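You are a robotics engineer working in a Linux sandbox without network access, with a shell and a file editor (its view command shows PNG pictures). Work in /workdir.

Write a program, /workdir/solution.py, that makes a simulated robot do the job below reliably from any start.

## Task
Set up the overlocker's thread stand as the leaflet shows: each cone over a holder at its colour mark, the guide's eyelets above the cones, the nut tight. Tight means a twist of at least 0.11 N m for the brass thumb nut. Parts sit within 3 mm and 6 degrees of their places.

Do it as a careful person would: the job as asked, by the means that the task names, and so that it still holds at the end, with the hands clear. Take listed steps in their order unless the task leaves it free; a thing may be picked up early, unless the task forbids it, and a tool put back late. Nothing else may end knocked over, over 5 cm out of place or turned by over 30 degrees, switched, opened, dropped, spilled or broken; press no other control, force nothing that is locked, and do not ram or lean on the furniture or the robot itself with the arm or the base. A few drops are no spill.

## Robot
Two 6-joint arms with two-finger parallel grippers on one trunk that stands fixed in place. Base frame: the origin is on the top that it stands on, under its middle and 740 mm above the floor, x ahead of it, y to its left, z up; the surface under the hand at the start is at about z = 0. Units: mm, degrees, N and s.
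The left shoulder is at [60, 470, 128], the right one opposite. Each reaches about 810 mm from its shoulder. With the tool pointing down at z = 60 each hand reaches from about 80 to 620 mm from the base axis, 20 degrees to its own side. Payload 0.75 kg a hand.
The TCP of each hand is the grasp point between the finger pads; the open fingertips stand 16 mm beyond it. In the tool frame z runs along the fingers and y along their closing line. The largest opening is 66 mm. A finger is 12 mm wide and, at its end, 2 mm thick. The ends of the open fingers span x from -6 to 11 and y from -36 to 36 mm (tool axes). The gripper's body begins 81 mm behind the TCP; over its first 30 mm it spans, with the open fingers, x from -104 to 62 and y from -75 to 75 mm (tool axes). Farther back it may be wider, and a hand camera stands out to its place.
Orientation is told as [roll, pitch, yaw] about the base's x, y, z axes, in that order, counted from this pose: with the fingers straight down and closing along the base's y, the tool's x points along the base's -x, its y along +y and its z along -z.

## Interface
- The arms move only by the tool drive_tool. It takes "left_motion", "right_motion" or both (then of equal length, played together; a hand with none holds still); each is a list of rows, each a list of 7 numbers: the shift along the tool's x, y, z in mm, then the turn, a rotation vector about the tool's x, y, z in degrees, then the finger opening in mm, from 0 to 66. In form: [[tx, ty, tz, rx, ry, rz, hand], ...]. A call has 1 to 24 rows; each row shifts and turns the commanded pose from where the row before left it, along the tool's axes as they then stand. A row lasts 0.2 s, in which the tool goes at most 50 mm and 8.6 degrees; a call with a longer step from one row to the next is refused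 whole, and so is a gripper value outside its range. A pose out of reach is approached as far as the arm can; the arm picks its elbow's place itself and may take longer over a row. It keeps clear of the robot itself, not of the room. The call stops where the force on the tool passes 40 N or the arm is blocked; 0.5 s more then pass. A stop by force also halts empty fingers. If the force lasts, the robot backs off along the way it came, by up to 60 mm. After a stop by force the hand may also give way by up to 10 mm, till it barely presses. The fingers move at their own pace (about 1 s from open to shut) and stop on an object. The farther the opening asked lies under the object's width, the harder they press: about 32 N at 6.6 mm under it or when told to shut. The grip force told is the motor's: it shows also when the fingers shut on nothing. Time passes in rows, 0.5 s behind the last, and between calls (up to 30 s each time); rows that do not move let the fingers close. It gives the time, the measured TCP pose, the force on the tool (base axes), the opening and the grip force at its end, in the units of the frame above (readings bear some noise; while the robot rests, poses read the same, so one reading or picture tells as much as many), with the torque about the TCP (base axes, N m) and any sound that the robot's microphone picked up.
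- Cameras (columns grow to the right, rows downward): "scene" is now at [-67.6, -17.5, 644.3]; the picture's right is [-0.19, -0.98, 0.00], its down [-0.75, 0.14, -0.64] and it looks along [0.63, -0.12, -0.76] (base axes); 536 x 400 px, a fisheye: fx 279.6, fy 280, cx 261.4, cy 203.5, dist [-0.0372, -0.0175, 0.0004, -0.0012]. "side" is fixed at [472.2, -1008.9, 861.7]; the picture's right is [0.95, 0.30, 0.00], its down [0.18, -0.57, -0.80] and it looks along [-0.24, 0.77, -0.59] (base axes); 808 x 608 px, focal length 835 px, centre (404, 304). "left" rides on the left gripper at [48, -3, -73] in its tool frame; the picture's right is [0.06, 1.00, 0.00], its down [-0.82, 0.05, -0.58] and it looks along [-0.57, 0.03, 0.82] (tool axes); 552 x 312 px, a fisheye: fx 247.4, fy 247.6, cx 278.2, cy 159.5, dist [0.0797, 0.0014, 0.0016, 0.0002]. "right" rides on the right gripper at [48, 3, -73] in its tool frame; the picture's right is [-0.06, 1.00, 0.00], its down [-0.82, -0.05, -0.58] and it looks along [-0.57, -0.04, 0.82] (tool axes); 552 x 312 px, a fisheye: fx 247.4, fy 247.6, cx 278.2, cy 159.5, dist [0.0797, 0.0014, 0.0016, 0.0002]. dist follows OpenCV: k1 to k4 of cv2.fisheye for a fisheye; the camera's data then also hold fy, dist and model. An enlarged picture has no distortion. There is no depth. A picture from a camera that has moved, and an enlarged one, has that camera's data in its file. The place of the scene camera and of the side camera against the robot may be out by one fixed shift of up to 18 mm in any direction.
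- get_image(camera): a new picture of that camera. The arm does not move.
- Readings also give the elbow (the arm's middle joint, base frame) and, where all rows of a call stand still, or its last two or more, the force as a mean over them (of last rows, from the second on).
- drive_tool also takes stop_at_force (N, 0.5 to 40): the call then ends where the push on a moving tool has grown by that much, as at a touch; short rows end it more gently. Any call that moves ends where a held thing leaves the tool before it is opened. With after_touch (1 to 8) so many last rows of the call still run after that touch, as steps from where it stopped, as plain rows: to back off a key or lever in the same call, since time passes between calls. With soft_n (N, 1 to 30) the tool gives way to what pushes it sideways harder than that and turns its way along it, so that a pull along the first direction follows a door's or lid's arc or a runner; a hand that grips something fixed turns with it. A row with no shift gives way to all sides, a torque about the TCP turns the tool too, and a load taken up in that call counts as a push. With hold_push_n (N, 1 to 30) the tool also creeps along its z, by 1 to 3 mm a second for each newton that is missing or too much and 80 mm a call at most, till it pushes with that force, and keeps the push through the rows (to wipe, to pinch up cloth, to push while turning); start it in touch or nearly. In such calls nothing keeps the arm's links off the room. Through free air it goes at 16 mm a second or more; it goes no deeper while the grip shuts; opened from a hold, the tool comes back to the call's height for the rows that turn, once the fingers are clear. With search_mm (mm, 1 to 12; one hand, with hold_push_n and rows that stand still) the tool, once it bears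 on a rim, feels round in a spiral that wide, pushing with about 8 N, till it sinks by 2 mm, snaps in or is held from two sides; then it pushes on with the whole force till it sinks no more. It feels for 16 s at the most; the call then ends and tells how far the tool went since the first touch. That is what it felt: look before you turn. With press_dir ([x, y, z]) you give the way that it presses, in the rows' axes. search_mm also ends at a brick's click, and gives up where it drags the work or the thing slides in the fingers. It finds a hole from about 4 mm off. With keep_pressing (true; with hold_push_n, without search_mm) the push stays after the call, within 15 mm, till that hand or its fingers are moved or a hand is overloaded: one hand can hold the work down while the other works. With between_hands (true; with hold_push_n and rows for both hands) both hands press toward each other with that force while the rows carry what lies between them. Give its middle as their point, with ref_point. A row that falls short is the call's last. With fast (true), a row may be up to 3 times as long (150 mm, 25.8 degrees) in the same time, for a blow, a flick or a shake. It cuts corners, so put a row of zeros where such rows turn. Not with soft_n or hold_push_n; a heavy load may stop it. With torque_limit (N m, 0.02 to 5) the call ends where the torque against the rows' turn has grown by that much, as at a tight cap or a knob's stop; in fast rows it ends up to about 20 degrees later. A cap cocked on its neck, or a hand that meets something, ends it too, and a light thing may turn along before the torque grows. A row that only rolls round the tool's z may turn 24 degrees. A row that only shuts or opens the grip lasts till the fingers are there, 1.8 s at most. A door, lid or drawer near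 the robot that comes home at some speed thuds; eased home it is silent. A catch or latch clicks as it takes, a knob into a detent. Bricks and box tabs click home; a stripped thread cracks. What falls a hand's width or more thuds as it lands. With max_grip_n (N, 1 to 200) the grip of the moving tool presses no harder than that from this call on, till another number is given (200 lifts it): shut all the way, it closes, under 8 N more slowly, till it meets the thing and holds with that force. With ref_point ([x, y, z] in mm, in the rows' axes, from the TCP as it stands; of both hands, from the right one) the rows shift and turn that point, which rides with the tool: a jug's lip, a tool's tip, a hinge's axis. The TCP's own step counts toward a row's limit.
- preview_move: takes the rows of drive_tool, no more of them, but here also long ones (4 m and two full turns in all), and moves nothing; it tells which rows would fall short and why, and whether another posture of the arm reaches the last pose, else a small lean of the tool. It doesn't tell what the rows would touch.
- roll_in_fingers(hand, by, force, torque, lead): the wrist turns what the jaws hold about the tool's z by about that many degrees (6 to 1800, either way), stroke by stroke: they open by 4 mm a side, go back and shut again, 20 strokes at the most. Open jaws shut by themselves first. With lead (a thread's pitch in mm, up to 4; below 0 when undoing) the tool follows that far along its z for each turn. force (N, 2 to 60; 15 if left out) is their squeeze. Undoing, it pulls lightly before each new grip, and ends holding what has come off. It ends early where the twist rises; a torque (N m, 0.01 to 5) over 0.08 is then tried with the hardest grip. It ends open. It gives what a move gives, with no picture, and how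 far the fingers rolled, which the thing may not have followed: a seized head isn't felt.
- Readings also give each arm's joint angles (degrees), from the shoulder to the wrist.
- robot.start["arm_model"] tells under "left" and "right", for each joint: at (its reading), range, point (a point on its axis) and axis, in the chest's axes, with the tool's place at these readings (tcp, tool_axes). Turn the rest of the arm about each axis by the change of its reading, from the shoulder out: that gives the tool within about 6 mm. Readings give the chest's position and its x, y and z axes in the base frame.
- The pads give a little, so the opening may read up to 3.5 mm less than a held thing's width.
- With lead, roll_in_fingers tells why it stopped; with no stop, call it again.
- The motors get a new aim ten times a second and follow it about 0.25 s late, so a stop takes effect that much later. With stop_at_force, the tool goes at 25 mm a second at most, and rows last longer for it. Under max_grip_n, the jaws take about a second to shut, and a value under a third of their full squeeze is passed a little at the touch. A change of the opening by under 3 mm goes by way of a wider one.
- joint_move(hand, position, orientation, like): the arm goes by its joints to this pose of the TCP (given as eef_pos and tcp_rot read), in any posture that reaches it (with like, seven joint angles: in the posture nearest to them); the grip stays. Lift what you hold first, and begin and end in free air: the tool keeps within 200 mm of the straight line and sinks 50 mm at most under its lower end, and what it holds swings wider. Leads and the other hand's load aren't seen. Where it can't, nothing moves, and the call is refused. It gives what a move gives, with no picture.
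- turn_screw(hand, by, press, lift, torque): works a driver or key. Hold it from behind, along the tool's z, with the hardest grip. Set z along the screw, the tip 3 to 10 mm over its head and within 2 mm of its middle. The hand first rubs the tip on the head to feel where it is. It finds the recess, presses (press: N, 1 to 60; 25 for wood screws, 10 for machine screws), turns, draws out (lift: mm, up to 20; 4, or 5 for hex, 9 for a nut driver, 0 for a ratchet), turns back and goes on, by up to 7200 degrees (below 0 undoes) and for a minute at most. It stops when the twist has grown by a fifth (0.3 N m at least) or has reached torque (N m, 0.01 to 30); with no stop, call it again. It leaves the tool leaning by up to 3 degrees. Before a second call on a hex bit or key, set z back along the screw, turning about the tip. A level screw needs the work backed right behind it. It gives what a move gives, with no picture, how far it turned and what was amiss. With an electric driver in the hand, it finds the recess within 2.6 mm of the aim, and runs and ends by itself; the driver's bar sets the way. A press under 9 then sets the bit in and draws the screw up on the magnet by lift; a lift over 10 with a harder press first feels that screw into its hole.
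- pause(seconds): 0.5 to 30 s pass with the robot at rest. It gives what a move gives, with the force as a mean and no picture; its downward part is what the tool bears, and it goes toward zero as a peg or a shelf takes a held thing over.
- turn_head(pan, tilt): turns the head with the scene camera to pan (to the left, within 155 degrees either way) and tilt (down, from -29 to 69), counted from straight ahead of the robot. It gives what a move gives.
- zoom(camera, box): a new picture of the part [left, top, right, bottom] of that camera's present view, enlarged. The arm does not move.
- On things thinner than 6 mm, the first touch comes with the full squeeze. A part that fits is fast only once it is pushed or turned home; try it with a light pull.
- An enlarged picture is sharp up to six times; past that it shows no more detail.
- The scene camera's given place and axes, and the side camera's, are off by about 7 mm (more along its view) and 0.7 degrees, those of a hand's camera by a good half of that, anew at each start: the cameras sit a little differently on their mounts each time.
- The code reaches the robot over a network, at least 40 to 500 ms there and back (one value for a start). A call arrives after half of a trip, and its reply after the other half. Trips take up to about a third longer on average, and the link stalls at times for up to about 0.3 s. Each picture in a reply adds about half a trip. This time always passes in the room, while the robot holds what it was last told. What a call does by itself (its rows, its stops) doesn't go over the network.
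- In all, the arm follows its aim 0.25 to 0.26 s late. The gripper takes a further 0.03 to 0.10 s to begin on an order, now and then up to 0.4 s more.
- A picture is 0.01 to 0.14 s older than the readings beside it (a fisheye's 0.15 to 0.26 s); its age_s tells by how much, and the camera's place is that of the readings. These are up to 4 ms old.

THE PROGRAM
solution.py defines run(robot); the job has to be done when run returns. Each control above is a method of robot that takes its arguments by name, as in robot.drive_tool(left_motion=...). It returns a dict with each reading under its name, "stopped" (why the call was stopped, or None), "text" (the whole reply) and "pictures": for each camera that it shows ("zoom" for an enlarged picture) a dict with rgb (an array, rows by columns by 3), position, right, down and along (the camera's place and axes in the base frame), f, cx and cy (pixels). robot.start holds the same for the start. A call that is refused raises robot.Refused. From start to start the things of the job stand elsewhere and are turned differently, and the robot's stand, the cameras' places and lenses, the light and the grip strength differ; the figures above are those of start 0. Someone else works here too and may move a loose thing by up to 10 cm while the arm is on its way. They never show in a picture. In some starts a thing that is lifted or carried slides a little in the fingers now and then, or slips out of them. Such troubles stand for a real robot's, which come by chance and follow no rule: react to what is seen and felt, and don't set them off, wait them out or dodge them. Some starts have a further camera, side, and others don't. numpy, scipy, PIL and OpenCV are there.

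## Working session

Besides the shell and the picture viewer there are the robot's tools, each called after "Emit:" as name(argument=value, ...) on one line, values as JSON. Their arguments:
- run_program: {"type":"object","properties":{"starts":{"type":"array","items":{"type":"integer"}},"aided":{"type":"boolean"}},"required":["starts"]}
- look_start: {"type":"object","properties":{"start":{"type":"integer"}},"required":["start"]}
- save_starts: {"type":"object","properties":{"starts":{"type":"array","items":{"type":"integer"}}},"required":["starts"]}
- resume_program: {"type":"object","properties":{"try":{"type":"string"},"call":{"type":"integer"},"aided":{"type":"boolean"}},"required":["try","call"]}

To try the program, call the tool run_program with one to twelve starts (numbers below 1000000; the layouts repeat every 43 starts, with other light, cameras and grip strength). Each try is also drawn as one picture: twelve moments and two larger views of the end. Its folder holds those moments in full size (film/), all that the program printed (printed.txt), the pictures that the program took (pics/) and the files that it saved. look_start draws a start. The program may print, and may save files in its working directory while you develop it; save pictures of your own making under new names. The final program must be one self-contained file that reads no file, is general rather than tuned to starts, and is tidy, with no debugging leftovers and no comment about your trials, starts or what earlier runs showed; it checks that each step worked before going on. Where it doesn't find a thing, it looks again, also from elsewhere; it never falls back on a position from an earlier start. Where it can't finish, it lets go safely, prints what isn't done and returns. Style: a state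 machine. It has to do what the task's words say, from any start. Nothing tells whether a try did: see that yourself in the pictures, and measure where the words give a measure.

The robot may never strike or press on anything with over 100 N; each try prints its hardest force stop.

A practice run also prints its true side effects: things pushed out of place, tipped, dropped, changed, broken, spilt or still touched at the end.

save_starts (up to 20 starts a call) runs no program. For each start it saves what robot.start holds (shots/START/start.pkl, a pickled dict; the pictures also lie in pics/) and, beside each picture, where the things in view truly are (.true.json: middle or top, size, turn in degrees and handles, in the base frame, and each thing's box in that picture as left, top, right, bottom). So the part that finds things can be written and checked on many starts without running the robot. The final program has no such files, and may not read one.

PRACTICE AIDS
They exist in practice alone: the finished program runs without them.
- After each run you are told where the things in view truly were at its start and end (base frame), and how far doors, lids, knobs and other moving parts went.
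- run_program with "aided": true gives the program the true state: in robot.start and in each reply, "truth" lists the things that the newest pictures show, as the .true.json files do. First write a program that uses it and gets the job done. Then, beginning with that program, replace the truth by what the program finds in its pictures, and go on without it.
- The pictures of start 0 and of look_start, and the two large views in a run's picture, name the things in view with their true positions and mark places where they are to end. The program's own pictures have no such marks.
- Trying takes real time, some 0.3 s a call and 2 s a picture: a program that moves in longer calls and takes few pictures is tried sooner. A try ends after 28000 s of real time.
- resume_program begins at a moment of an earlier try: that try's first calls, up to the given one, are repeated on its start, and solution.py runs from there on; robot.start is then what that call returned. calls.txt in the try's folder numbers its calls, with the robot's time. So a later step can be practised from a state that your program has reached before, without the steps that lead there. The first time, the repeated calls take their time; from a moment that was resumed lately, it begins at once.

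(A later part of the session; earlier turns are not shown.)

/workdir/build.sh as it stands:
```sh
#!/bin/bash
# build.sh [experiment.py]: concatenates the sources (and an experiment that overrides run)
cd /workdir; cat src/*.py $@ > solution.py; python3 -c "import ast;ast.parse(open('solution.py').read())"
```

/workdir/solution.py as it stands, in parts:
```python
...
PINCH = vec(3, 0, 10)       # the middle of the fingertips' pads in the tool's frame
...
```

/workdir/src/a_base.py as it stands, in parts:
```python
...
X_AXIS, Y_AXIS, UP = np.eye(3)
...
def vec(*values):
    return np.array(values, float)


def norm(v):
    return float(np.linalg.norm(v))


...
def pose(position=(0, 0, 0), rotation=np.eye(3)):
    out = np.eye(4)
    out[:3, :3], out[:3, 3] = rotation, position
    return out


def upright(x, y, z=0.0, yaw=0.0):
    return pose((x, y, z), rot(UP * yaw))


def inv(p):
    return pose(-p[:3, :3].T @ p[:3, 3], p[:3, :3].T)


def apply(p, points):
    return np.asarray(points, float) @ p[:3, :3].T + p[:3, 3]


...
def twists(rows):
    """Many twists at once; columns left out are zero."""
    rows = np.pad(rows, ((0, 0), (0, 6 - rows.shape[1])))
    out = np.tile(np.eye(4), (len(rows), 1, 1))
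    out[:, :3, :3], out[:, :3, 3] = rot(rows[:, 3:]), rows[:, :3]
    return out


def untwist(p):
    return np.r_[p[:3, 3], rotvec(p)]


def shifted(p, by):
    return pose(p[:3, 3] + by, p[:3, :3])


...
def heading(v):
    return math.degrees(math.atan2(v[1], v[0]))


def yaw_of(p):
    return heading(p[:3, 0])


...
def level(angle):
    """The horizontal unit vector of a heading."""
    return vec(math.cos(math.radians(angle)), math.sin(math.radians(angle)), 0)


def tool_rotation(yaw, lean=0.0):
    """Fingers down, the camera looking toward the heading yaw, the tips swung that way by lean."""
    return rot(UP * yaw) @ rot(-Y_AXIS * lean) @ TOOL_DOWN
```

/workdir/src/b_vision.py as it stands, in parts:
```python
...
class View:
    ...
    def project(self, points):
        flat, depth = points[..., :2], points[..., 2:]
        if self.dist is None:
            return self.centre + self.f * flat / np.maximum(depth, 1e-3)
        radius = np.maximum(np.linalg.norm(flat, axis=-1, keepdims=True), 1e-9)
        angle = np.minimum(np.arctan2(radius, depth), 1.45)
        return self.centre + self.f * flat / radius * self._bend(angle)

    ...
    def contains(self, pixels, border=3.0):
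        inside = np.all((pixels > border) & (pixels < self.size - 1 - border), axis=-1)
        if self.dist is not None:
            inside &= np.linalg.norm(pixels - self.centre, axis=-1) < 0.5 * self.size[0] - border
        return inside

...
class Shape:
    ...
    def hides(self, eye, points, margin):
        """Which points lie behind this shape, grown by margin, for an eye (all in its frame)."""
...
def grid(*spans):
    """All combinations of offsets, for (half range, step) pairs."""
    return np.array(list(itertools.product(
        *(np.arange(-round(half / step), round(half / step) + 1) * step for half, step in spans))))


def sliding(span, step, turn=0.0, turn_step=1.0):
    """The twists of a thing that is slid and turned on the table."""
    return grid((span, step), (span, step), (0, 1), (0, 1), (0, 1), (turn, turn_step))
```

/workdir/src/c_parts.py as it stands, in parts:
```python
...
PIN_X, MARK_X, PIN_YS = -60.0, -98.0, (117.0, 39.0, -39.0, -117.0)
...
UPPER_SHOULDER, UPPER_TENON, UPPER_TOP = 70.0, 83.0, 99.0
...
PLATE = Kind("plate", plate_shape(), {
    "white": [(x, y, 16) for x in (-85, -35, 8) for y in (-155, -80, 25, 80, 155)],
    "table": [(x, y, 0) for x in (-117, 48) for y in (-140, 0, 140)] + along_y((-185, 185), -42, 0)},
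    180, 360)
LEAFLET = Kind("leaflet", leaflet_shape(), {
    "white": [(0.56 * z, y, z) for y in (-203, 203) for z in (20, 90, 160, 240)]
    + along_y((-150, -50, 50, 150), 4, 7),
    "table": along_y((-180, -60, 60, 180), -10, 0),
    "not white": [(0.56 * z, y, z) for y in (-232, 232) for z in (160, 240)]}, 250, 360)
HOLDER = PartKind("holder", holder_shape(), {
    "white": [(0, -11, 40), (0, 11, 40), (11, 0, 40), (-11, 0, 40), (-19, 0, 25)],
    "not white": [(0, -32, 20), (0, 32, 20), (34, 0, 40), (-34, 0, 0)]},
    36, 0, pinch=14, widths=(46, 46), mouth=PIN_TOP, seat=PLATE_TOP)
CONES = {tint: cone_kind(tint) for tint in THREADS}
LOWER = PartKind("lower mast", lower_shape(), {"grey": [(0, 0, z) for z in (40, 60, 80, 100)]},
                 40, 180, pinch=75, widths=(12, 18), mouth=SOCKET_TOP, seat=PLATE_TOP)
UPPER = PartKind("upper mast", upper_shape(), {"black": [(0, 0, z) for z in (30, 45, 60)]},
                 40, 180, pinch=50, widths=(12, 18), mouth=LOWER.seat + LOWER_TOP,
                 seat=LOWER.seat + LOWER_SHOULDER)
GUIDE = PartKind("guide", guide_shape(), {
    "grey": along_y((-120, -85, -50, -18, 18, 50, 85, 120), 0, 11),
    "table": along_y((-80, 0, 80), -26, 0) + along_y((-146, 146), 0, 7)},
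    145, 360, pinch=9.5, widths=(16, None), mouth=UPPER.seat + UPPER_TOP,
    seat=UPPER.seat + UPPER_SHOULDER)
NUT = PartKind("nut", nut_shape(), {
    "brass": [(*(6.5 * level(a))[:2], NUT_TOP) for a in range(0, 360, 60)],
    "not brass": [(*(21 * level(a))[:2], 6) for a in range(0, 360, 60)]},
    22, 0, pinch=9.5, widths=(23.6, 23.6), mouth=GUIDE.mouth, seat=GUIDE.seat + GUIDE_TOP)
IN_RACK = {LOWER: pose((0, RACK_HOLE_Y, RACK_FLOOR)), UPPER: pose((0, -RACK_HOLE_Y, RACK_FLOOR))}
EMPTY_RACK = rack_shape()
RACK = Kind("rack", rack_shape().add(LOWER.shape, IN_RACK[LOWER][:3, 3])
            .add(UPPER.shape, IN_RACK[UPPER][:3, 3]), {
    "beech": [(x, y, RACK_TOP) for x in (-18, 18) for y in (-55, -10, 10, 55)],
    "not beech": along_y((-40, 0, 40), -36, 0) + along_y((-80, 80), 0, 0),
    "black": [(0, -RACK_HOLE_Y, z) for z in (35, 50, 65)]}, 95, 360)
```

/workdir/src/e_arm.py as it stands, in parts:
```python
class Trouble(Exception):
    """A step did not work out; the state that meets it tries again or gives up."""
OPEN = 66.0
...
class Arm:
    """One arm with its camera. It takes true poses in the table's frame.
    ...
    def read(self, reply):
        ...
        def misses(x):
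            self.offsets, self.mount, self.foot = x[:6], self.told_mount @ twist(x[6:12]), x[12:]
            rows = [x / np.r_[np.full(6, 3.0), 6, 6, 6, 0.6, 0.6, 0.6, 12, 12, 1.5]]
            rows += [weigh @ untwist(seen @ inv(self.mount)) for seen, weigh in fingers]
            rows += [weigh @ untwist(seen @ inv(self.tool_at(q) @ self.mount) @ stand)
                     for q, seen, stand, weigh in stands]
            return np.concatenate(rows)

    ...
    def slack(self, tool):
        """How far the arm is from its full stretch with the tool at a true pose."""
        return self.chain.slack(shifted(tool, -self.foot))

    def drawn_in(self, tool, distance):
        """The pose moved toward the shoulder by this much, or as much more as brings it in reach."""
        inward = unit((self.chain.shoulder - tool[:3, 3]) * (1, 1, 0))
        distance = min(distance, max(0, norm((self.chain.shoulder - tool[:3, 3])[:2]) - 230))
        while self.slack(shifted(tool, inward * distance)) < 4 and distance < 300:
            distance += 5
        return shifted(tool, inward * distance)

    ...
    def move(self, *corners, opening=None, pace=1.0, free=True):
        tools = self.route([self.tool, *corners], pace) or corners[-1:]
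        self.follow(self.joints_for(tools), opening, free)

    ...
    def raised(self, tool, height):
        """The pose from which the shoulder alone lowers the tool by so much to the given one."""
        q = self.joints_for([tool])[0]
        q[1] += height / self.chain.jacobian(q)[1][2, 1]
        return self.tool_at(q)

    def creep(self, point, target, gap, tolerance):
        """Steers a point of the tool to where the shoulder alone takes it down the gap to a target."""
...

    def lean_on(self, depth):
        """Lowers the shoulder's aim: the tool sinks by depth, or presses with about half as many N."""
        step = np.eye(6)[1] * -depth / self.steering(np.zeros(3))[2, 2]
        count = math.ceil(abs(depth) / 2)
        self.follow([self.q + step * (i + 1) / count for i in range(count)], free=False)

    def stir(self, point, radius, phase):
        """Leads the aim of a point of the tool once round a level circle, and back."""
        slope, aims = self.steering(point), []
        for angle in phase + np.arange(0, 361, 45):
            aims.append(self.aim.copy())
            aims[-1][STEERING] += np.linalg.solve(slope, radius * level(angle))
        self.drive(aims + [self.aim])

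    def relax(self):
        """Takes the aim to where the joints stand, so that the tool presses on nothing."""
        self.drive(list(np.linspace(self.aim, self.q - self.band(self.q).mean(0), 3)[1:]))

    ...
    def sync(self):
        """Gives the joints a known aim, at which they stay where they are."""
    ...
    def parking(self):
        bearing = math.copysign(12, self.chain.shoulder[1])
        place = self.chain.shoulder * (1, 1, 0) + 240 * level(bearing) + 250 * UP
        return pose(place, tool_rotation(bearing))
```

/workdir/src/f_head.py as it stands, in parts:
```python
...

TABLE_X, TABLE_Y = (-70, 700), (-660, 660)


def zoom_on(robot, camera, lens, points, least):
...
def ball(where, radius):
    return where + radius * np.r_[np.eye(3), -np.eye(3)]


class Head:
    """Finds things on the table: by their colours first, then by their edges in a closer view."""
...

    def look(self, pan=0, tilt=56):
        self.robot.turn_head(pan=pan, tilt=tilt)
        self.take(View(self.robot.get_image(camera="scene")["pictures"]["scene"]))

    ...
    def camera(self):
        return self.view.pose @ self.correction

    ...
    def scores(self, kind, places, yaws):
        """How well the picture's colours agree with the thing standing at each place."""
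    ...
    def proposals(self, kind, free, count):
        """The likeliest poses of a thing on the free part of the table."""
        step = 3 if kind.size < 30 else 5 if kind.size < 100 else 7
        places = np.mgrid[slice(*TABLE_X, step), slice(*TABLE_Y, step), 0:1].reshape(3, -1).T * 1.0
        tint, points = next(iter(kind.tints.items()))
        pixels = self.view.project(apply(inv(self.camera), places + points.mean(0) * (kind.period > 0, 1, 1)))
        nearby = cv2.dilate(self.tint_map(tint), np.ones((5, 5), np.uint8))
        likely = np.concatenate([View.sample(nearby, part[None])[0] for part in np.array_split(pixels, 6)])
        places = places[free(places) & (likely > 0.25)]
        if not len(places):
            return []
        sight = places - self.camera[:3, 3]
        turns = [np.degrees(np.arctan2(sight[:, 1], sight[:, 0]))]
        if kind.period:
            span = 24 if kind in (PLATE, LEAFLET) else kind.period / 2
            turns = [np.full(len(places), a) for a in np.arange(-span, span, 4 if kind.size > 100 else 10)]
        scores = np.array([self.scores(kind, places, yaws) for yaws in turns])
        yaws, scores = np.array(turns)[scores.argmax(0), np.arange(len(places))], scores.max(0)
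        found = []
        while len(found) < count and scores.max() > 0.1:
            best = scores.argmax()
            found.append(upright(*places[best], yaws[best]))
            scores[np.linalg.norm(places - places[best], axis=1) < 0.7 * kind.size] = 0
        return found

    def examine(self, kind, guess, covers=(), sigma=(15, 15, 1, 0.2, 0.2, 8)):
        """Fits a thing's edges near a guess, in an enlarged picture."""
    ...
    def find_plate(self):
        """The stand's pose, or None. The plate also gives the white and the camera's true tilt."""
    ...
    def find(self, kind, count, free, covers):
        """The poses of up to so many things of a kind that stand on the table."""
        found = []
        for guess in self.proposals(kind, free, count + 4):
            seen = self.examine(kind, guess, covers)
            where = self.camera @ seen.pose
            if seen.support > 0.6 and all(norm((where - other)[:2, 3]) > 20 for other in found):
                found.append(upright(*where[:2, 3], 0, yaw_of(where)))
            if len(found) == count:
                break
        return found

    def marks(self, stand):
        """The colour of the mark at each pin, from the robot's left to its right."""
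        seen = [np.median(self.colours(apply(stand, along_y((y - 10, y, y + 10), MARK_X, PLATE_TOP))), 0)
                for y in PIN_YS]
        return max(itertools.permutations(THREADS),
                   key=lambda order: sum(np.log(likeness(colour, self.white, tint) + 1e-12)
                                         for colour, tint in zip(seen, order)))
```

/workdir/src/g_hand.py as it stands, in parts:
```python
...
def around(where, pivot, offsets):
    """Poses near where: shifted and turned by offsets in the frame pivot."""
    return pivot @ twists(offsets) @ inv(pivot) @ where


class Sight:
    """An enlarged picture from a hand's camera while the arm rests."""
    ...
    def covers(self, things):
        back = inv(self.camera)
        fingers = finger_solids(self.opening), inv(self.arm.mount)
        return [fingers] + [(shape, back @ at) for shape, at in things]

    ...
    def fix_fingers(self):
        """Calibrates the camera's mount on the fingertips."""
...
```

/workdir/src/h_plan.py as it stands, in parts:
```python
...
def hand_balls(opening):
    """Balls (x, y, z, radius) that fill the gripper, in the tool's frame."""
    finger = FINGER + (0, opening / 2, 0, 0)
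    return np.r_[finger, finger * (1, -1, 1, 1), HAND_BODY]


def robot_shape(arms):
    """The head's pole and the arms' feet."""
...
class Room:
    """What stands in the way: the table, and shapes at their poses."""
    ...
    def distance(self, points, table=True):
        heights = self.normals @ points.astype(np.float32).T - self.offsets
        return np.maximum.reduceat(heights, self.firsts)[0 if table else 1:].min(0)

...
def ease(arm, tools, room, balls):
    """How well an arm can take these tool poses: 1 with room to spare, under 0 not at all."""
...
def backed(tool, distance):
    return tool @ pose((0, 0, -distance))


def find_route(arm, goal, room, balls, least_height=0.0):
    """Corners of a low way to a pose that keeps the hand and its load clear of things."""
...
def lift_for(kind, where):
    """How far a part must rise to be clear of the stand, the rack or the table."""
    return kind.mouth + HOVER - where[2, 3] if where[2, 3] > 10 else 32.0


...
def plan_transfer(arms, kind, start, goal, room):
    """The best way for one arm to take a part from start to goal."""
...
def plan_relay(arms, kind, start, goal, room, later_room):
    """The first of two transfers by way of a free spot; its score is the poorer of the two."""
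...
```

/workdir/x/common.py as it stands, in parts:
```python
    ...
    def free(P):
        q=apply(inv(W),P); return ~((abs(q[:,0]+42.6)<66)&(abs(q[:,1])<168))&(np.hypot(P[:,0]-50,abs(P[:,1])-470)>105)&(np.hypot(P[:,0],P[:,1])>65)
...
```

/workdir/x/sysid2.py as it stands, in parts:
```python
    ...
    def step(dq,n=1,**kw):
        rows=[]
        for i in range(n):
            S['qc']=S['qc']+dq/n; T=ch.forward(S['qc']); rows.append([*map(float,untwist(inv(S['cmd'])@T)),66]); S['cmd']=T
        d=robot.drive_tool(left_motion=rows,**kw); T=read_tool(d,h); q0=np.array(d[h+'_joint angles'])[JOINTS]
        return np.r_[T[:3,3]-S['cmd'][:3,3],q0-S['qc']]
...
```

```bash
cd /workdir && cat > src/i_job.py <<'E'
# ----------------------------------------------------------------------------------- the job

STEPS = ([HOLDER], list(CONES.values()), [LOWER], [UPPER], [GUIDE], [NUT])
MOST_TROUBLES = 25


class Part:
    """A loose part: where it stands (None while that is unknown), and the seat it fills."""

    def __init__(self, kind):
        self.kind, self.pose, self.seat = kind, None, None
        self.cleared = False        # it can still be fetched when its turn comes


class Seat:
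    def __init__(self, kind, where):
        self.kind, self.pose = kind, where
        self.step = next(i for i, kinds in enumerate(STEPS) if kind in kinds)


class Job:
    """The state machine. Each state is a method that returns the next state."""

    def __init__(self, robot):
        self.robot, self.head = robot, Head(robot)
        self.arms = [Arm(robot, hand) for hand in ("left", "right")]
        self.parts = [Part(kind) for kind in [HOLDER] * 3 + sum(STEPS, [])]
        self.fixtures = [(robot_shape(self.arms), np.eye(4))]
        self.stand, self.seats = None, []
        self.part = self.seat = self.grip = self.goal = None    # the transfer under way
        self.held = None            # the part's pose in the tool's frame while it is carried
        self.tight, self.troubles = False, []

    def run(self):
        state = self.prepare
        while state:
            try:
                state = state()
            except (Trouble, self.robot.Refused) as trouble:
                print(f"{state.__name__}: {trouble}")
                self.troubles.append(trouble)
                state = self.recover

    # What the job knows of the table.

    def things(self, without=None):
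        """The shape and pose of all that stands on the table."""
        return self.fixtures + [(part.kind.shape, part.pose) for part in self.parts
                                if part is not without and part.pose is not None]

    def things_at(self, step):
        """What will stand on the table at a later step."""
        return self.fixtures + [(seat.kind.shape, seat.pose) for seat in self.seats if seat.step < step]

    def part_of(self, kind):
        return next(part for part in self.parts if part.kind is kind)

    def open_seats(self):
        return [seat for seat in self.seats if all(part.seat is not seat for part in self.parts)]

    def free_table(self, places):
        """Which places on the table no known thing stands on."""
        room = Room(self.things())
        return np.concatenate([room.distance(some + 5 * UP, table=False) > 2
                               for some in np.array_split(places, 1 + len(places) // 5000)])

    # Moves and looks that several states use.

    def travel(self, arm, goal, opening=None):
        """Takes a hand to a pose: low if it carries a part, else over all that could stand there."""
        balls = hand_balls(max(arm.opening, opening or 0))
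        loaded = self.held is not None and arm is self.grip.arm
        if loaded:
            load = apply(self.held, self.part.kind.outline)
            balls = np.r_[balls, np.c_[load, np.ones(len(load))]]
        far = norm((goal - arm.tool)[:2, 3]) > 110
        room = Room(self.things(self.part if loaded else None))
        arm.move(*find_route(arm, goal, room, balls, 155.0 * (far and not loaded)), opening=opening)

    def park(self, arm):
        if norm((arm.tool - arm.parking())[:3, 3]) > 25:
            self.travel(arm, arm.parking())

    def fix_stand(self, arm, things):
        corners = itertools.product((-105, 20), (-165, 165), (0, 60))
        others = [thing for thing in things if thing[0] is not PLATE.shape]
        return Sight(arm, apply(self.stand, list(corners))).fix_stand(self.stand, others)

    def calibrate(self, arm):
        """Looks at the fingertips and at the plate from several postures."""
        middle, room = apply(self.stand, (-42, 0, 0)), Room(self.things())
        bearing = heading(middle - arm.chain.shoulder)
        for i, (askew, lean, height) in enumerate([(0, 0, 190), (-45, 12, 175), (45, 0, 200), (0, 25, 175),
                                                   (20, 10, 220), (-20, 5, 230), (0, 15, 240)]):
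            place = middle - (90 + 3 * lean) * level(bearing + askew) + height * UP
            tool = arm.drawn_in(pose(place, tool_rotation(bearing + askew, lean)), 0, slack=45)
            if ease(arm, [tool], room, hand_balls(OPEN)) < 1:
                continue
            self.travel(arm, tool, opening=30 if i % 2 else OPEN)
            if len(arm.finger_fits) < 2:
                tips = itertools.product((-15, 15), vec(1, -1) * (arm.opening / 2 + 16), (22, -10))
                Sight(arm, apply(arm.tool, list(tips))).fix_fingers()
            self.fix_stand(arm, self.things())
            if len(arm.sightings) >= 4 and arm.finger_fits:
                return
        if len(arm.sightings) < 2:
            raise Trouble(f"the {arm.hand} camera does not find the plate")

    def measure(self, arm, part, guess, slack):
        """The pose of a standing part, which may be off the guess by slack; None if it is not there."""
        kind = part.kind
        sight = Sight(arm, np.concatenate([apply(guess, kind.outline) + d for d in ball(np.zeros(3), slack + 4)]))
        near = guess @ twists(sliding(slack, 1, 3 * bool(kind.period), 1))
        seen = sight.find(kind.shape, guess, (8, 8, 2, 0.5, 0.5, 3), near, self.things(part))
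        return seen.pose if seen.support > 0.62 and seen.count > 30 else None

    def foot_height(self):
        return (self.grip.arm.tool @ self.held)[2, 3]

    def carrying_at(self, height):
        """The tool's pose with the held part over its goal, its foot at this height."""
        return shifted(self.goal, UP * (height - self.goal[2, 3])) @ inv(self.held)

    def confirm_hold(self):
        if self.grip.arm.opening < self.grip.width - 7:
            raise Trouble(f"the {self.part.kind.name} is not in the fingers")

    # The states.

    def prepare(self):
        """Parks the arms, and finds the stand, its colour marks, the leaflet and the rack."""
        for arm in self.arms:
            arm.sync()
            arm.move(arm.parking(), opening=OPEN)
        for pan, tilt in HEAD_VIEWS:
            self.head.look(pan, tilt)
            if (stand := self.head.find_plate()) is not None:
                break
        else:
            raise Trouble("the plate is not to be seen")
        self.stand = stand
        self.fixtures.append((PLATE.shape, stand))
        pins = [(y, CONES[tint]) for y, tint in zip(PIN_YS, self.head.marks(stand))]
        places = [(HOLDER, PIN_X, y) for y in PIN_YS[::-1]] + [(cone, PIN_X, y) for y, cone in pins]
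        places += [(kind, 0, 0) for kind in (LOWER, UPPER, GUIDE, NUT)]
        self.seats = [Seat(kind, stand @ pose((x, y, kind.seat))) for kind, x, y in places]
        for leaflet in self.head.find(LEAFLET, 1, self.free_table, []):
            self.fixtures.append((LEAFLET.shape, leaflet))
        for rack in self.head.find(RACK, 1, self.free_table, []):
            self.fixtures.append((EMPTY_RACK, rack))
            for kind, place in IN_RACK.items():
                self.part_of(kind).pose = rack @ place
        return self.survey

    def survey(self):
        """Makes sure that each loose part is where it was, and looks for those that are not."""
        for arm in self.arms:
            self.park(arm)
        self.head.look(*HEAD_VIEWS[0])
        for part in self.parts:
            if part.pose is not None and not part.seat and self.head.misses(part.kind, part.pose, self.things(part)):
                part.pose, part.cleared = None, False
        for kind in sum(STEPS, []):
            lost = [part for part in self.parts if part.kind is kind and part.pose is None]
            for part, where in zip(lost, self.head.find(kind, len(lost), self.free_table, self.things()[1:])):
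                part.pose = where
        for arm in self.arms:
            if len(arm.sightings) < 2:
                self.calibrate(arm)
                self.park(arm)
        return self.choose

    def choose(self):
        """Plans the next transfer: to a seat of the present step, or to a spot on the way there."""
        seats = self.open_seats()
        if not seats:
            return self.finish
        for seat in seats[-2:]:
            part = self.part_of(seat.kind)
            if 0 < seats[0].step < seat.step and part.pose is not None and not part.cleared:
                if self.plan([part], seat, early=True):
                    return self.fetch
        for seat in (seat for seat in seats if seat.step == seats[0].step):
            if self.plan([p for p in self.parts if p.kind is seat.kind and not p.seat and p.pose is not None], seat):
                return self.fetch
        raise Trouble(f"there is no {seats[0].kind.name} within reach")

    def plan(self, parts, seat, early=False):
        """Sets up a transfer of one of the parts. Early, only one that a later step would hinder."""
        def rooms(part):
            now = Room(self.things(part))
            return now, Room(self.things_at(seat.step)) if early else now

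        if not parts:
            return False
        plans = [(plan_transfer(self.arms, seat.kind, part.pose, seat.pose, rooms(part)[1]), part, seat)
                 for part in parts]
        best = max(plans, key=lambda plan: plan[0].score)
        if best[0].score < 0.5:
            part = min(parts, key=lambda part: norm((part.pose - seat.pose)[:2, 3]))
            relay = plan_relay(self.arms, seat.kind, part.pose, seat.pose, *rooms(part))
            if relay.score > 1.35 * best[0].score:
                best = (relay, part, None)
        transfer, self.part, self.seat = best
        self.grip, self.goal = transfer.grip, transfer.goal
        if early and self.seat:
            self.part.cleared = transfer.score > 0
            return False
        return transfer.score > 0

    def fetch(self):
        """Looks at the part from close by, grips it and lifts it."""
        part, grip, arm = self.part, self.grip, self.grip.arm
        self.travel(arm, backed(grip.tool(part.pose), grip.standoff), opening=OPEN)
        seen = self.measure(arm, part, part.pose, 9)
        if seen is None:
            part.pose = None
            raise Trouble(f"the {part.kind.name} is not where it was")
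        moved = norm((seen - part.pose)[:2, 3])
        part.pose = upright(*seen[:3, 3], yaw_of(seen))
        if moved > 8:
            return self.choose
        tool = grip.tool(part.pose)
        arm.move(backed(tool, grip.standoff - 25), arm.raised(tool, 8), opening=grip.opening, pace=0.5)
        arm.creep(grip.pad, apply(tool, grip.pad), gap=2, tolerance=1.0)
        arm.lower(apply(arm.tool, grip.pad)[2] - apply(tool, grip.pad)[2])
        arm.grip(0)
        self.held = inv(arm.tool) @ part.pose
        self.held[1, 3] -= apply(self.held, part.kind.pinch)[1]
        self.confirm_hold()
        arm.move(shifted(arm.tool, UP * lift_for(part.kind, part.pose)), pace=0.4, free=False)
        self.confirm_hold()
        return self.carry

    def mouth(self):
        return self.part.kind.mouth if self.seat else 0.0

    def carry(self):
        self.travel(self.grip.arm, self.carrying_at(self.mouth() + HOVER))
        self.confirm_hold()
        return self.align

    def align(self):
        """Measures where the stand is, and how the part sits in the fingers."""
        arm, kind, others = self.grip.arm, self.part.kind, self.things(self.part)
        guess = arm.tool @ self.held
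        sight = Sight(arm, np.concatenate([apply(guess, kind.outline) + d for d in ball(np.zeros(3), 6)]))
        near = around(guess, sight.tool @ pose(PINCH), grid((4, 1), (1, 1), (5, 1), (0, 1), (6, 1.5)))
        seen = sight.find(kind.shape, guess, (3, 3, 3, 3, 3, 3), near, others)
        self.confirm_hold()
        if seen.support < 0.6:
            raise Trouble(f"the {kind.name} does not sit well in the fingers")
        self.held = inv(sight.tool) @ seen.pose
        self.fix_stand(arm, others + [(kind.shape, seen.pose)])
        if kind is GUIDE and self.seat:
            mast = self.part_of(UPPER).seat.pose
            sight = Sight(arm, apply(mast, np.r_[ball(UP * 45, 35), ball(UP * UPPER_TOP, 15)]))
            near = mast @ twists(grid((0, 1), (0, 1), (0, 1), (2, 0.4), (2, 0.4)))
            seen = sight.find(UPPER.shape, mast, (0.5, 0.5, 0.15, 1, 1, 1), near,
                              [(kind.shape, sight.tool @ self.held)] + self.things(self.part_of(UPPER)))
            if seen.support > 0.6:
                self.goal[:2, 3] = apply(seen.pose, UP * UPPER_TENON)[:2]
        return self.insert if self.seat else self.set_down

    def enter(self, mouth):
        """Lowers the held part into a mouth at this height; if it bears on the rim, feels round."""
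        arm, foot = self.grip.arm, self.held[:3, 3]
        tool = self.carrying_at(mouth)
        arm.move(arm.raised(tool, 7), pace=0.15)
        arm.creep(foot, apply(tool, foot), gap=2.5, tolerance=0.5)
        arm.lower(self.foot_height() - mouth + 7)
        for turn, radius in enumerate((2, 2.6, 3.2, 3.8, 4.4, 5)):
            if self.foot_height() < mouth - 3.5:
                return True
            arm.stir(foot, radius, 110 * turn)
        return self.foot_height() < mouth - 3.5

    def insert(self):
        arm, kind = self.grip.arm, self.part.kind
        if kind is NUT:
            return self.thread
        for mouth in [kind.mouth] + [UPPER.seat + UPPER_TENON] * (kind is GUIDE):
            if not self.enter(mouth):
                arm.move(self.carrying_at(kind.mouth + HOVER), pace=0.3, free=False)
                self.confirm_hold()
                return self.align
        self.goal[:2, 3] = (self.goal + arm.tool @ self.held)[:2, 3] / 2
        arm.move(self.carrying_at(kind.seat + 2), pace=0.2, free=False)
        arm.lower(self.foot_height() - kind.seat + 8)
        self.confirm_hold()
        return self.release

    def set_down(self):
        arm = self.grip.arm
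        arm.move(arm.raised(self.carrying_at(0), 5), pace=0.15)
        arm.lower(self.foot_height() + 4)
        self.confirm_hold()
        return self.release

    def release(self):
        arm, part = self.grip.arm, self.part
        arm.relax()
        part.pose, part.cleared, self.held = self.goal, False, None
        arm.grip(min(OPEN, self.grip.width + 14))
        arm.move(backed(arm.tool, 20), pace=0.3, free=False)
        arm.move(backed(arm.tool, self.grip.standoff - 20), opening=OPEN, pace=0.6)
        return self.check

    def check(self):
        """Looks whether the part stands where it should."""
        arm, part = self.grip.arm, self.part
        seen = self.measure(arm, part, self.goal, 4)
        if seen is None:
            part.pose = None
            raise Trouble(f"the {part.kind.name} is not where it was put")
        part.pose = seen
        if self.seat:
            off = untwist(inv(self.seat.pose) @ seen)
            if norm(off[:2]) > 3 or abs(off[2]) > 2.5:
                raise Trouble(f"the {part.kind.name} is {norm(off[:3]):.0f} mm off its seat")
            part.seat = self.seat
        return self.survey

    def thread(self):
        return None

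    def recover(self):
        return None

    def finish(self):
        return None


def run(robot):
    Job(robot).run()
E
python3 - <<'E'
p='/workdir/src/e_arm.py'; s=open(p).read()
s=s.replace("def lean_on(self, depth)","def lower(self, depth)")
s=s.replace("def drawn_in(self, tool, distance):","def drawn_in(self, tool, distance, slack=4.0):").replace("inward * distance)) < 4 and","inward * distance)) < slack and")
open(p,'w').write(s)
p='/workdir/src/f_head.py'; s=open(p).read()
s=s.replace('''TABLE_X, TABLE_Y = (-70, 700), (-660, 660)
''','''TABLE_X, TABLE_Y = (-70, 700), (-660, 660)
HEAD_VIEWS = ((0, 56), (35, 56), (-35, 56), (0, 40))
''')
s=s.replace("def look(self, pan=0, tilt=56):","def look(self, pan, tilt):")
s=s.replace('''        for guess in self.proposals(kind, free, count + 4):''','''        for guess in self.proposals(kind, free, count + 4) if count else ():''')
s=s.replace('''        places = places[free(places) & (likely > 0.25)]
        if not len(places):''','''        places = places[likely > 0.25]
        if not len(places) or not len(places := places[free(places)]):''')
s=s.replace('''    def marks(self''','''    def misses(self, kind, where, covers):
        """Whether a thing that should be in plain view is not there."""
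        points = apply(where, next(iter(kind.tints.values())))
        pixels = self.view.project(apply(inv(self.camera), points))
        hidden = ~self.view.contains(pixels)
        for shape, at in covers[1:]:
            hidden |= shape.hides(apply(inv(at), self.camera[:3, 3]), apply(inv(at), points), 2.0)
        yaw = yaw_of(where) if kind.period else heading(where[:3, 3] - self.camera[:3, 3])
        if hidden.mean() > 0.3 or self.scores(kind, where[None, :3, 3], vec(yaw))[0] > 0.25:
            return False
        seen = self.examine(kind, where, covers[1:])
        return seen.support < 0.55 or norm((self.camera @ seen.pose - where)[:2, 3]) > 7

    def marks(self''')
open(p,'w').write(s)
E
cat > x/harness.py <<'E'


# ---- development harness: logs, checkpoints
import pickle,sys,types,time,os,traceback
np.set_printoptions(precision=2,suppress=True,linewidth=190)
_m=types.ModuleType('sol'); sys.modules['sol']=_m
for _n,_c in list(globals().items()):
    if isinstance(_c,type) and _c.__module__==__name__: _c.__module__='sol'; setattr(_m,_n,_c)
_FIX={n:v for n,v in globals().items() if isinstance(v,(Kind,Shape))}; _FIX.update({'c'+k:v for k,v in CONES.items()}); _FIX.update({'s'+n:v.shape for n,v in _FIX.items() if isinstance(v,Kind)})
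_LOG=open('log.txt','w'); _VIEWS=[]; CTX={}
def log(*a): print(*a,file=_LOG,flush=True)
class Counter:
    def __init__(s,r,n=0): s._r,s.n,s.start,s.Refused,s.t=r,n,r.start,r.Refused,0
    def __getattr__(s,k):
        def call(**kw):
            s.n+=1; r=getattr(s._r,k)(**kw); s.t=r.get('time',s.t); s.last=r
            tx=r.get('text','')
            if r.get('stopped') or 'ound' in tx or 'hear' in tx: log('   !!',s.n,k,r.get('stopped'),[l[:200] for l in tx.split('\n') if 'ound' in l or 'hear' in l])
            return r
        return call
def _save(job,state):
    ids={id(v):n for n,v in _FIX.items()}
    class P(pickle.Pickler):
        def persistent_id(s,o): return 'robot' if o is job.robot else ids.get(id(o))
    h=job.head; keep=h.__dict__.get('maps'); h.maps={}
    for a in job.arms: a.reply={k:v for k,v in a.reply.items() if k not in('pictures','truth')}
    os.makedirs('ck',exist_ok=True); P(open(f'ck/{job.robot.n}.pkl','wb')).dump((job,state)); h.maps=keep
def _load(path,robot):
    class U(pickle.Unpickler):
        def persistent_load(s,n): return robot if n=='robot' else _FIX[n]
    return U(open(path,'rb')).load()
def _wrap(cls,name,after,before=None):
    f=getattr(cls,name)
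    def g(s,*a,**k):
        b=before(s,*a,**k) if before else None; r=f(s,*a,**k); after(s,r,b,*a,**k); return r
    g.__name__=name; setattr(cls,name,g)
def _found(s,r,b,shape,guess,*a,**k):
    nm=[n for n,v in _FIX.items() if v is shape][0]
    log(f'   find#{s.arm.robot.n} {nm} {r.support:.2f} n{r.count}',untwist(inv(guess)@r.pose))
    if CTX.get('views'): _VIEWS.append(dict(n=s.arm.robot.n,name=nm,view={**s.view.__dict__,'rgb':s.view.rgb.astype(np.uint8),'tones':None},cam=s.camera,pose=r.pose,guess=guess,mount=s.arm.mount,opening=s.opening,state=CTX['state'],support=r.support))
_wrap(Sight,'find',_found)
_wrap(Sight,'fix_stand',lambda s,r,b,*a:log('   stand',r,untwist(inv(b)@s.camera)),lambda s,*a:s.camera)
_wrap(Sight,'fix_fingers',lambda s,r,b:log('   fingers',r,untwist(inv(s.arm.told_mount)@s.arm.mount)))
def _creep(s,r,b,point,target,gap,tolerance): log(f'   creep {r} calls {s.robot.n-b[0]}',b[1],'->',apply(s.tool,point)-target)
_wrap(Arm,'creep',_creep,lambda s,point,target,**k:(s.robot.n,apply(s.tool,point)-target))
def _pos(s):
    j=CTX['job']; return (untwist(inv(pose([*j.goal[:2,3],0],j.goal[:3,:3]))@s.tool@j.held) if j.held is not None else s.tool[:3,3].round(1))
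_wrap(Arm,'lower',lambda s,r,b,d:log(f'   lower {d:.1f}',_pos(s),'F',s.force,'g',s.opening))
_wrap(Arm,'stir',lambda s,r,b,p,rad,ph:log(f'   stir {rad}',_pos(s),'F',s.force))
_wrap(Arm,'move',lambda s,r,b,*c,**k:log(f'   move#{s.robot.n} {s.hand[0]} {len(c)}',c[-1][:3,3].round(),'err',(s.tool-c[-1])[:3,3].round(1),f'slack {s.slack(s.tool):.0f} g {s.opening}'))
_wrap(Head,'misses',lambda s,r,b,k,w,c:r and log('   head misses',k.name,w[:2,3]))
_wrap(Head,'find',lambda s,r,b,k,n,*a:n and log('   head finds',k.name,[(*w[:2,3].round().tolist(),round(yaw_of(w))) for w in r]))
def drive_job(job,state,stop=None):
    CTX['job']=job; t0=time.time()
    while state:
        n=state.__name__; CTX['state']=n
        if n in('fetch','thread','tighten','recover','align','survey','finish'): _save(job,n)
        g=job.grip
        log(f'#{job.robot.n} t{job.robot.t:.0f} r{time.time()-t0:.0f} {n}',*((job.part.kind.name,g.arm.hand,'lean',g.lean,'turn',round(g.turn),'from',job.part.pose[:3,3].round(),'to',job.goal[:3,3].round(),'' if job.seat else 'RELAY') if n=='fetch' else ()))
        if n==stop: break
        try: state=state()
        except (Trouble,job.robot.Refused) as t:
            print(f'#{job.robot.n} {n}: {t}'[:200]); log('TROUBLE',t); job.troubles.append(t); state=job.recover
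    print('end',f't{job.robot.t:.0f} calls {job.robot.n} seated',sum(p.seat is not None for p in job.parts),'troubles',len(job.troubles))
    if _VIEWS: pickle.dump(_VIEWS,open('views.pkl','wb'))
def begin(robot):
    r=Counter(robot)
    if robot.start.get('time',0)>0:
        path=open('/workdir/resume.txt').read().strip(); job,n=_load(path,r); r.n=int(os.path.basename(path)[:-4]); return job,getattr(job,n)
    job=Job(r); return job,job.prepare
def run(robot):
    CTX['views']=True
    drive_job(*begin(robot))
E
./build.sh x/harness.py && echo ok
```

```text
ok
```

Emit:
run_program(starts=[1,5])

```text
start 1: the program ran to its end; ended at 915 s after 504 calls; force stops 0; side effects: ts nut is still touched; picture: runs/016_start1/film.png
truly, at the start (base frame, mm): white cone holder middle [99.0, 261.0, 20.0], turned 93.0 degrees; white cone holder middle [198.0, 223.0, 20.0], turned -167.0 degrees; white cone holder middle [320.0, 272.0, 20.0], turned -85.0 degrees; white cone holder middle [240.0, 372.0, 20.0], turned -118.0 degrees; yellow thread cone middle [454.0, -283.0, 55.0], turned 62.0 degrees; teal thread cone middle [167.0, -191.0, 55.0], turned 147.0 degrees; black thread cone middle [369.0, -370.0, 55.0], turned -81.0 degrees; red thread cone middle [264.0, -243.0, 55.0], turned -79.0 degrees; silver lower mast middle [440.0, 335.0, 59.0], turned -90.0 degrees; black upper mast middle [440.0, 265.0, 53.0], turned -90.0 degrees; grey thread guide middle [452.0, -13.0, 7.0], turned -95.0 degrees; brass thumb nut middle [432.0, 188.0, 6.0], turned 20.0 degrees
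truly, at the end (base frame, mm): white cone holder middle [295.0, 118.0, 36.0], turned 117.0 degrees; white cone holder middle [295.0, -40.0, 36.0], turned -145.0 degrees; white cone holder middle [294.0, -117.0, 36.0], turned -115.0 degrees; white cone holder middle [294.0, 39.0, 36.0], turned -150.0 degrees; yellow thread cone middle [296.0, 118.0, 71.0], turned 104.0 degrees; teal thread cone middle [293.0, 39.0, 71.0], turned 144.0 degrees; black thread cone middle [295.0, -40.0, 71.0], turned -37.0 degrees; red thread cone middle [294.0, -118.0, 71.0], turned -73.0 degrees; silver lower mast middle [355.0, 0.0, 71.0], turned -90.0 degrees; black upper mast middle [355.0, 0.0, 155.0], turned -90.0 degrees; grey thread guide middle [326.0, 1.0, 183.0], turned -90.0 degrees; brass thumb nut middle [369.0, 7.0, 224.0], turned 52.0 degrees; leaflet middle [651.0, 73.0, 133.0], turned -86.0 degrees
end t914 calls 504 seated 11 troubles 0

start 5: the program ran to its end; ended at 891 s after 494 calls; force stops 0; side effects: none; picture: runs/016_start5/film.png
truly, at the start (base frame, mm): white cone holder middle [113.0, 281.0, 20.0], turned 122.0 degrees; white cone holder middle [235.0, 441.0, 20.0], turned 15.0 degrees; white cone holder middle [240.0, 300.0, 20.0], turned -36.0 degrees; white cone holder middle [321.0, 328.0, 20.0], turned 135.0 degrees; yellow thread cone middle [390.0, -295.0, 55.0], turned -60.0 degrees; teal thread cone middle [166.0, -210.0, 55.0], turned -112.0 degrees; black thread cone middle [209.0, -383.0, 55.0], turned -53.0 degrees; red thread cone middle [272.0, -195.0, 55.0], turned 72.0 degrees; silver lower mast middle [440.0, 385.0, 59.0], turned -90.0 degrees; black upper mast middle [440.0, 315.0, 53.0], turned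 -90.0 degrees; grey thread guide middle [462.0, 9.0, 7.0], turned -86.0 degrees; brass thumb nut middle [431.0, 193.0, 6.0], turned -150.0 degrees; leaflet middle [638.0, 68.0, 133.0], turned -94.0 degrees
truly, at the end (base frame, mm): white cone holder middle [295.0, 168.0, 36.0], turned 148.0 degrees; white cone holder middle [295.0, 10.0, 36.0], turned -70.0 degrees; white cone holder middle [295.0, 88.0, 36.0], turned -50.0 degrees; white cone holder middle [294.0, -67.0, 36.0], turned 99.0 degrees; yellow thread cone middle [295.0, 169.0, 71.0], turned -36.0 degrees; teal thread cone middle [296.0, 88.0, 71.0], turned -114.0 degrees; black thread cone middle [296.0, 10.0, 71.0], turned -23.0 degrees; red thread cone middle [292.0, -67.0, 71.0], turned 82.0 degrees; silver lower mast middle [355.0, 50.0, 71.0], turned -88.0 degrees; black upper mast middle [355.0, 50.0, 155.0], turned -86.0 degrees; grey thread guide middle [430.0, -80.0, 7.0], turned -86.0 degrees; brass thumb nut middle [431.0, 193.0, 6.0], turned -150.0 degrees; leaflet middle [638.0, 68.0, 133.0], turned -94.0 degrees
#494 fetch: the guide is not where it was
end t891 calls 494 seated 10 troubles 1
```

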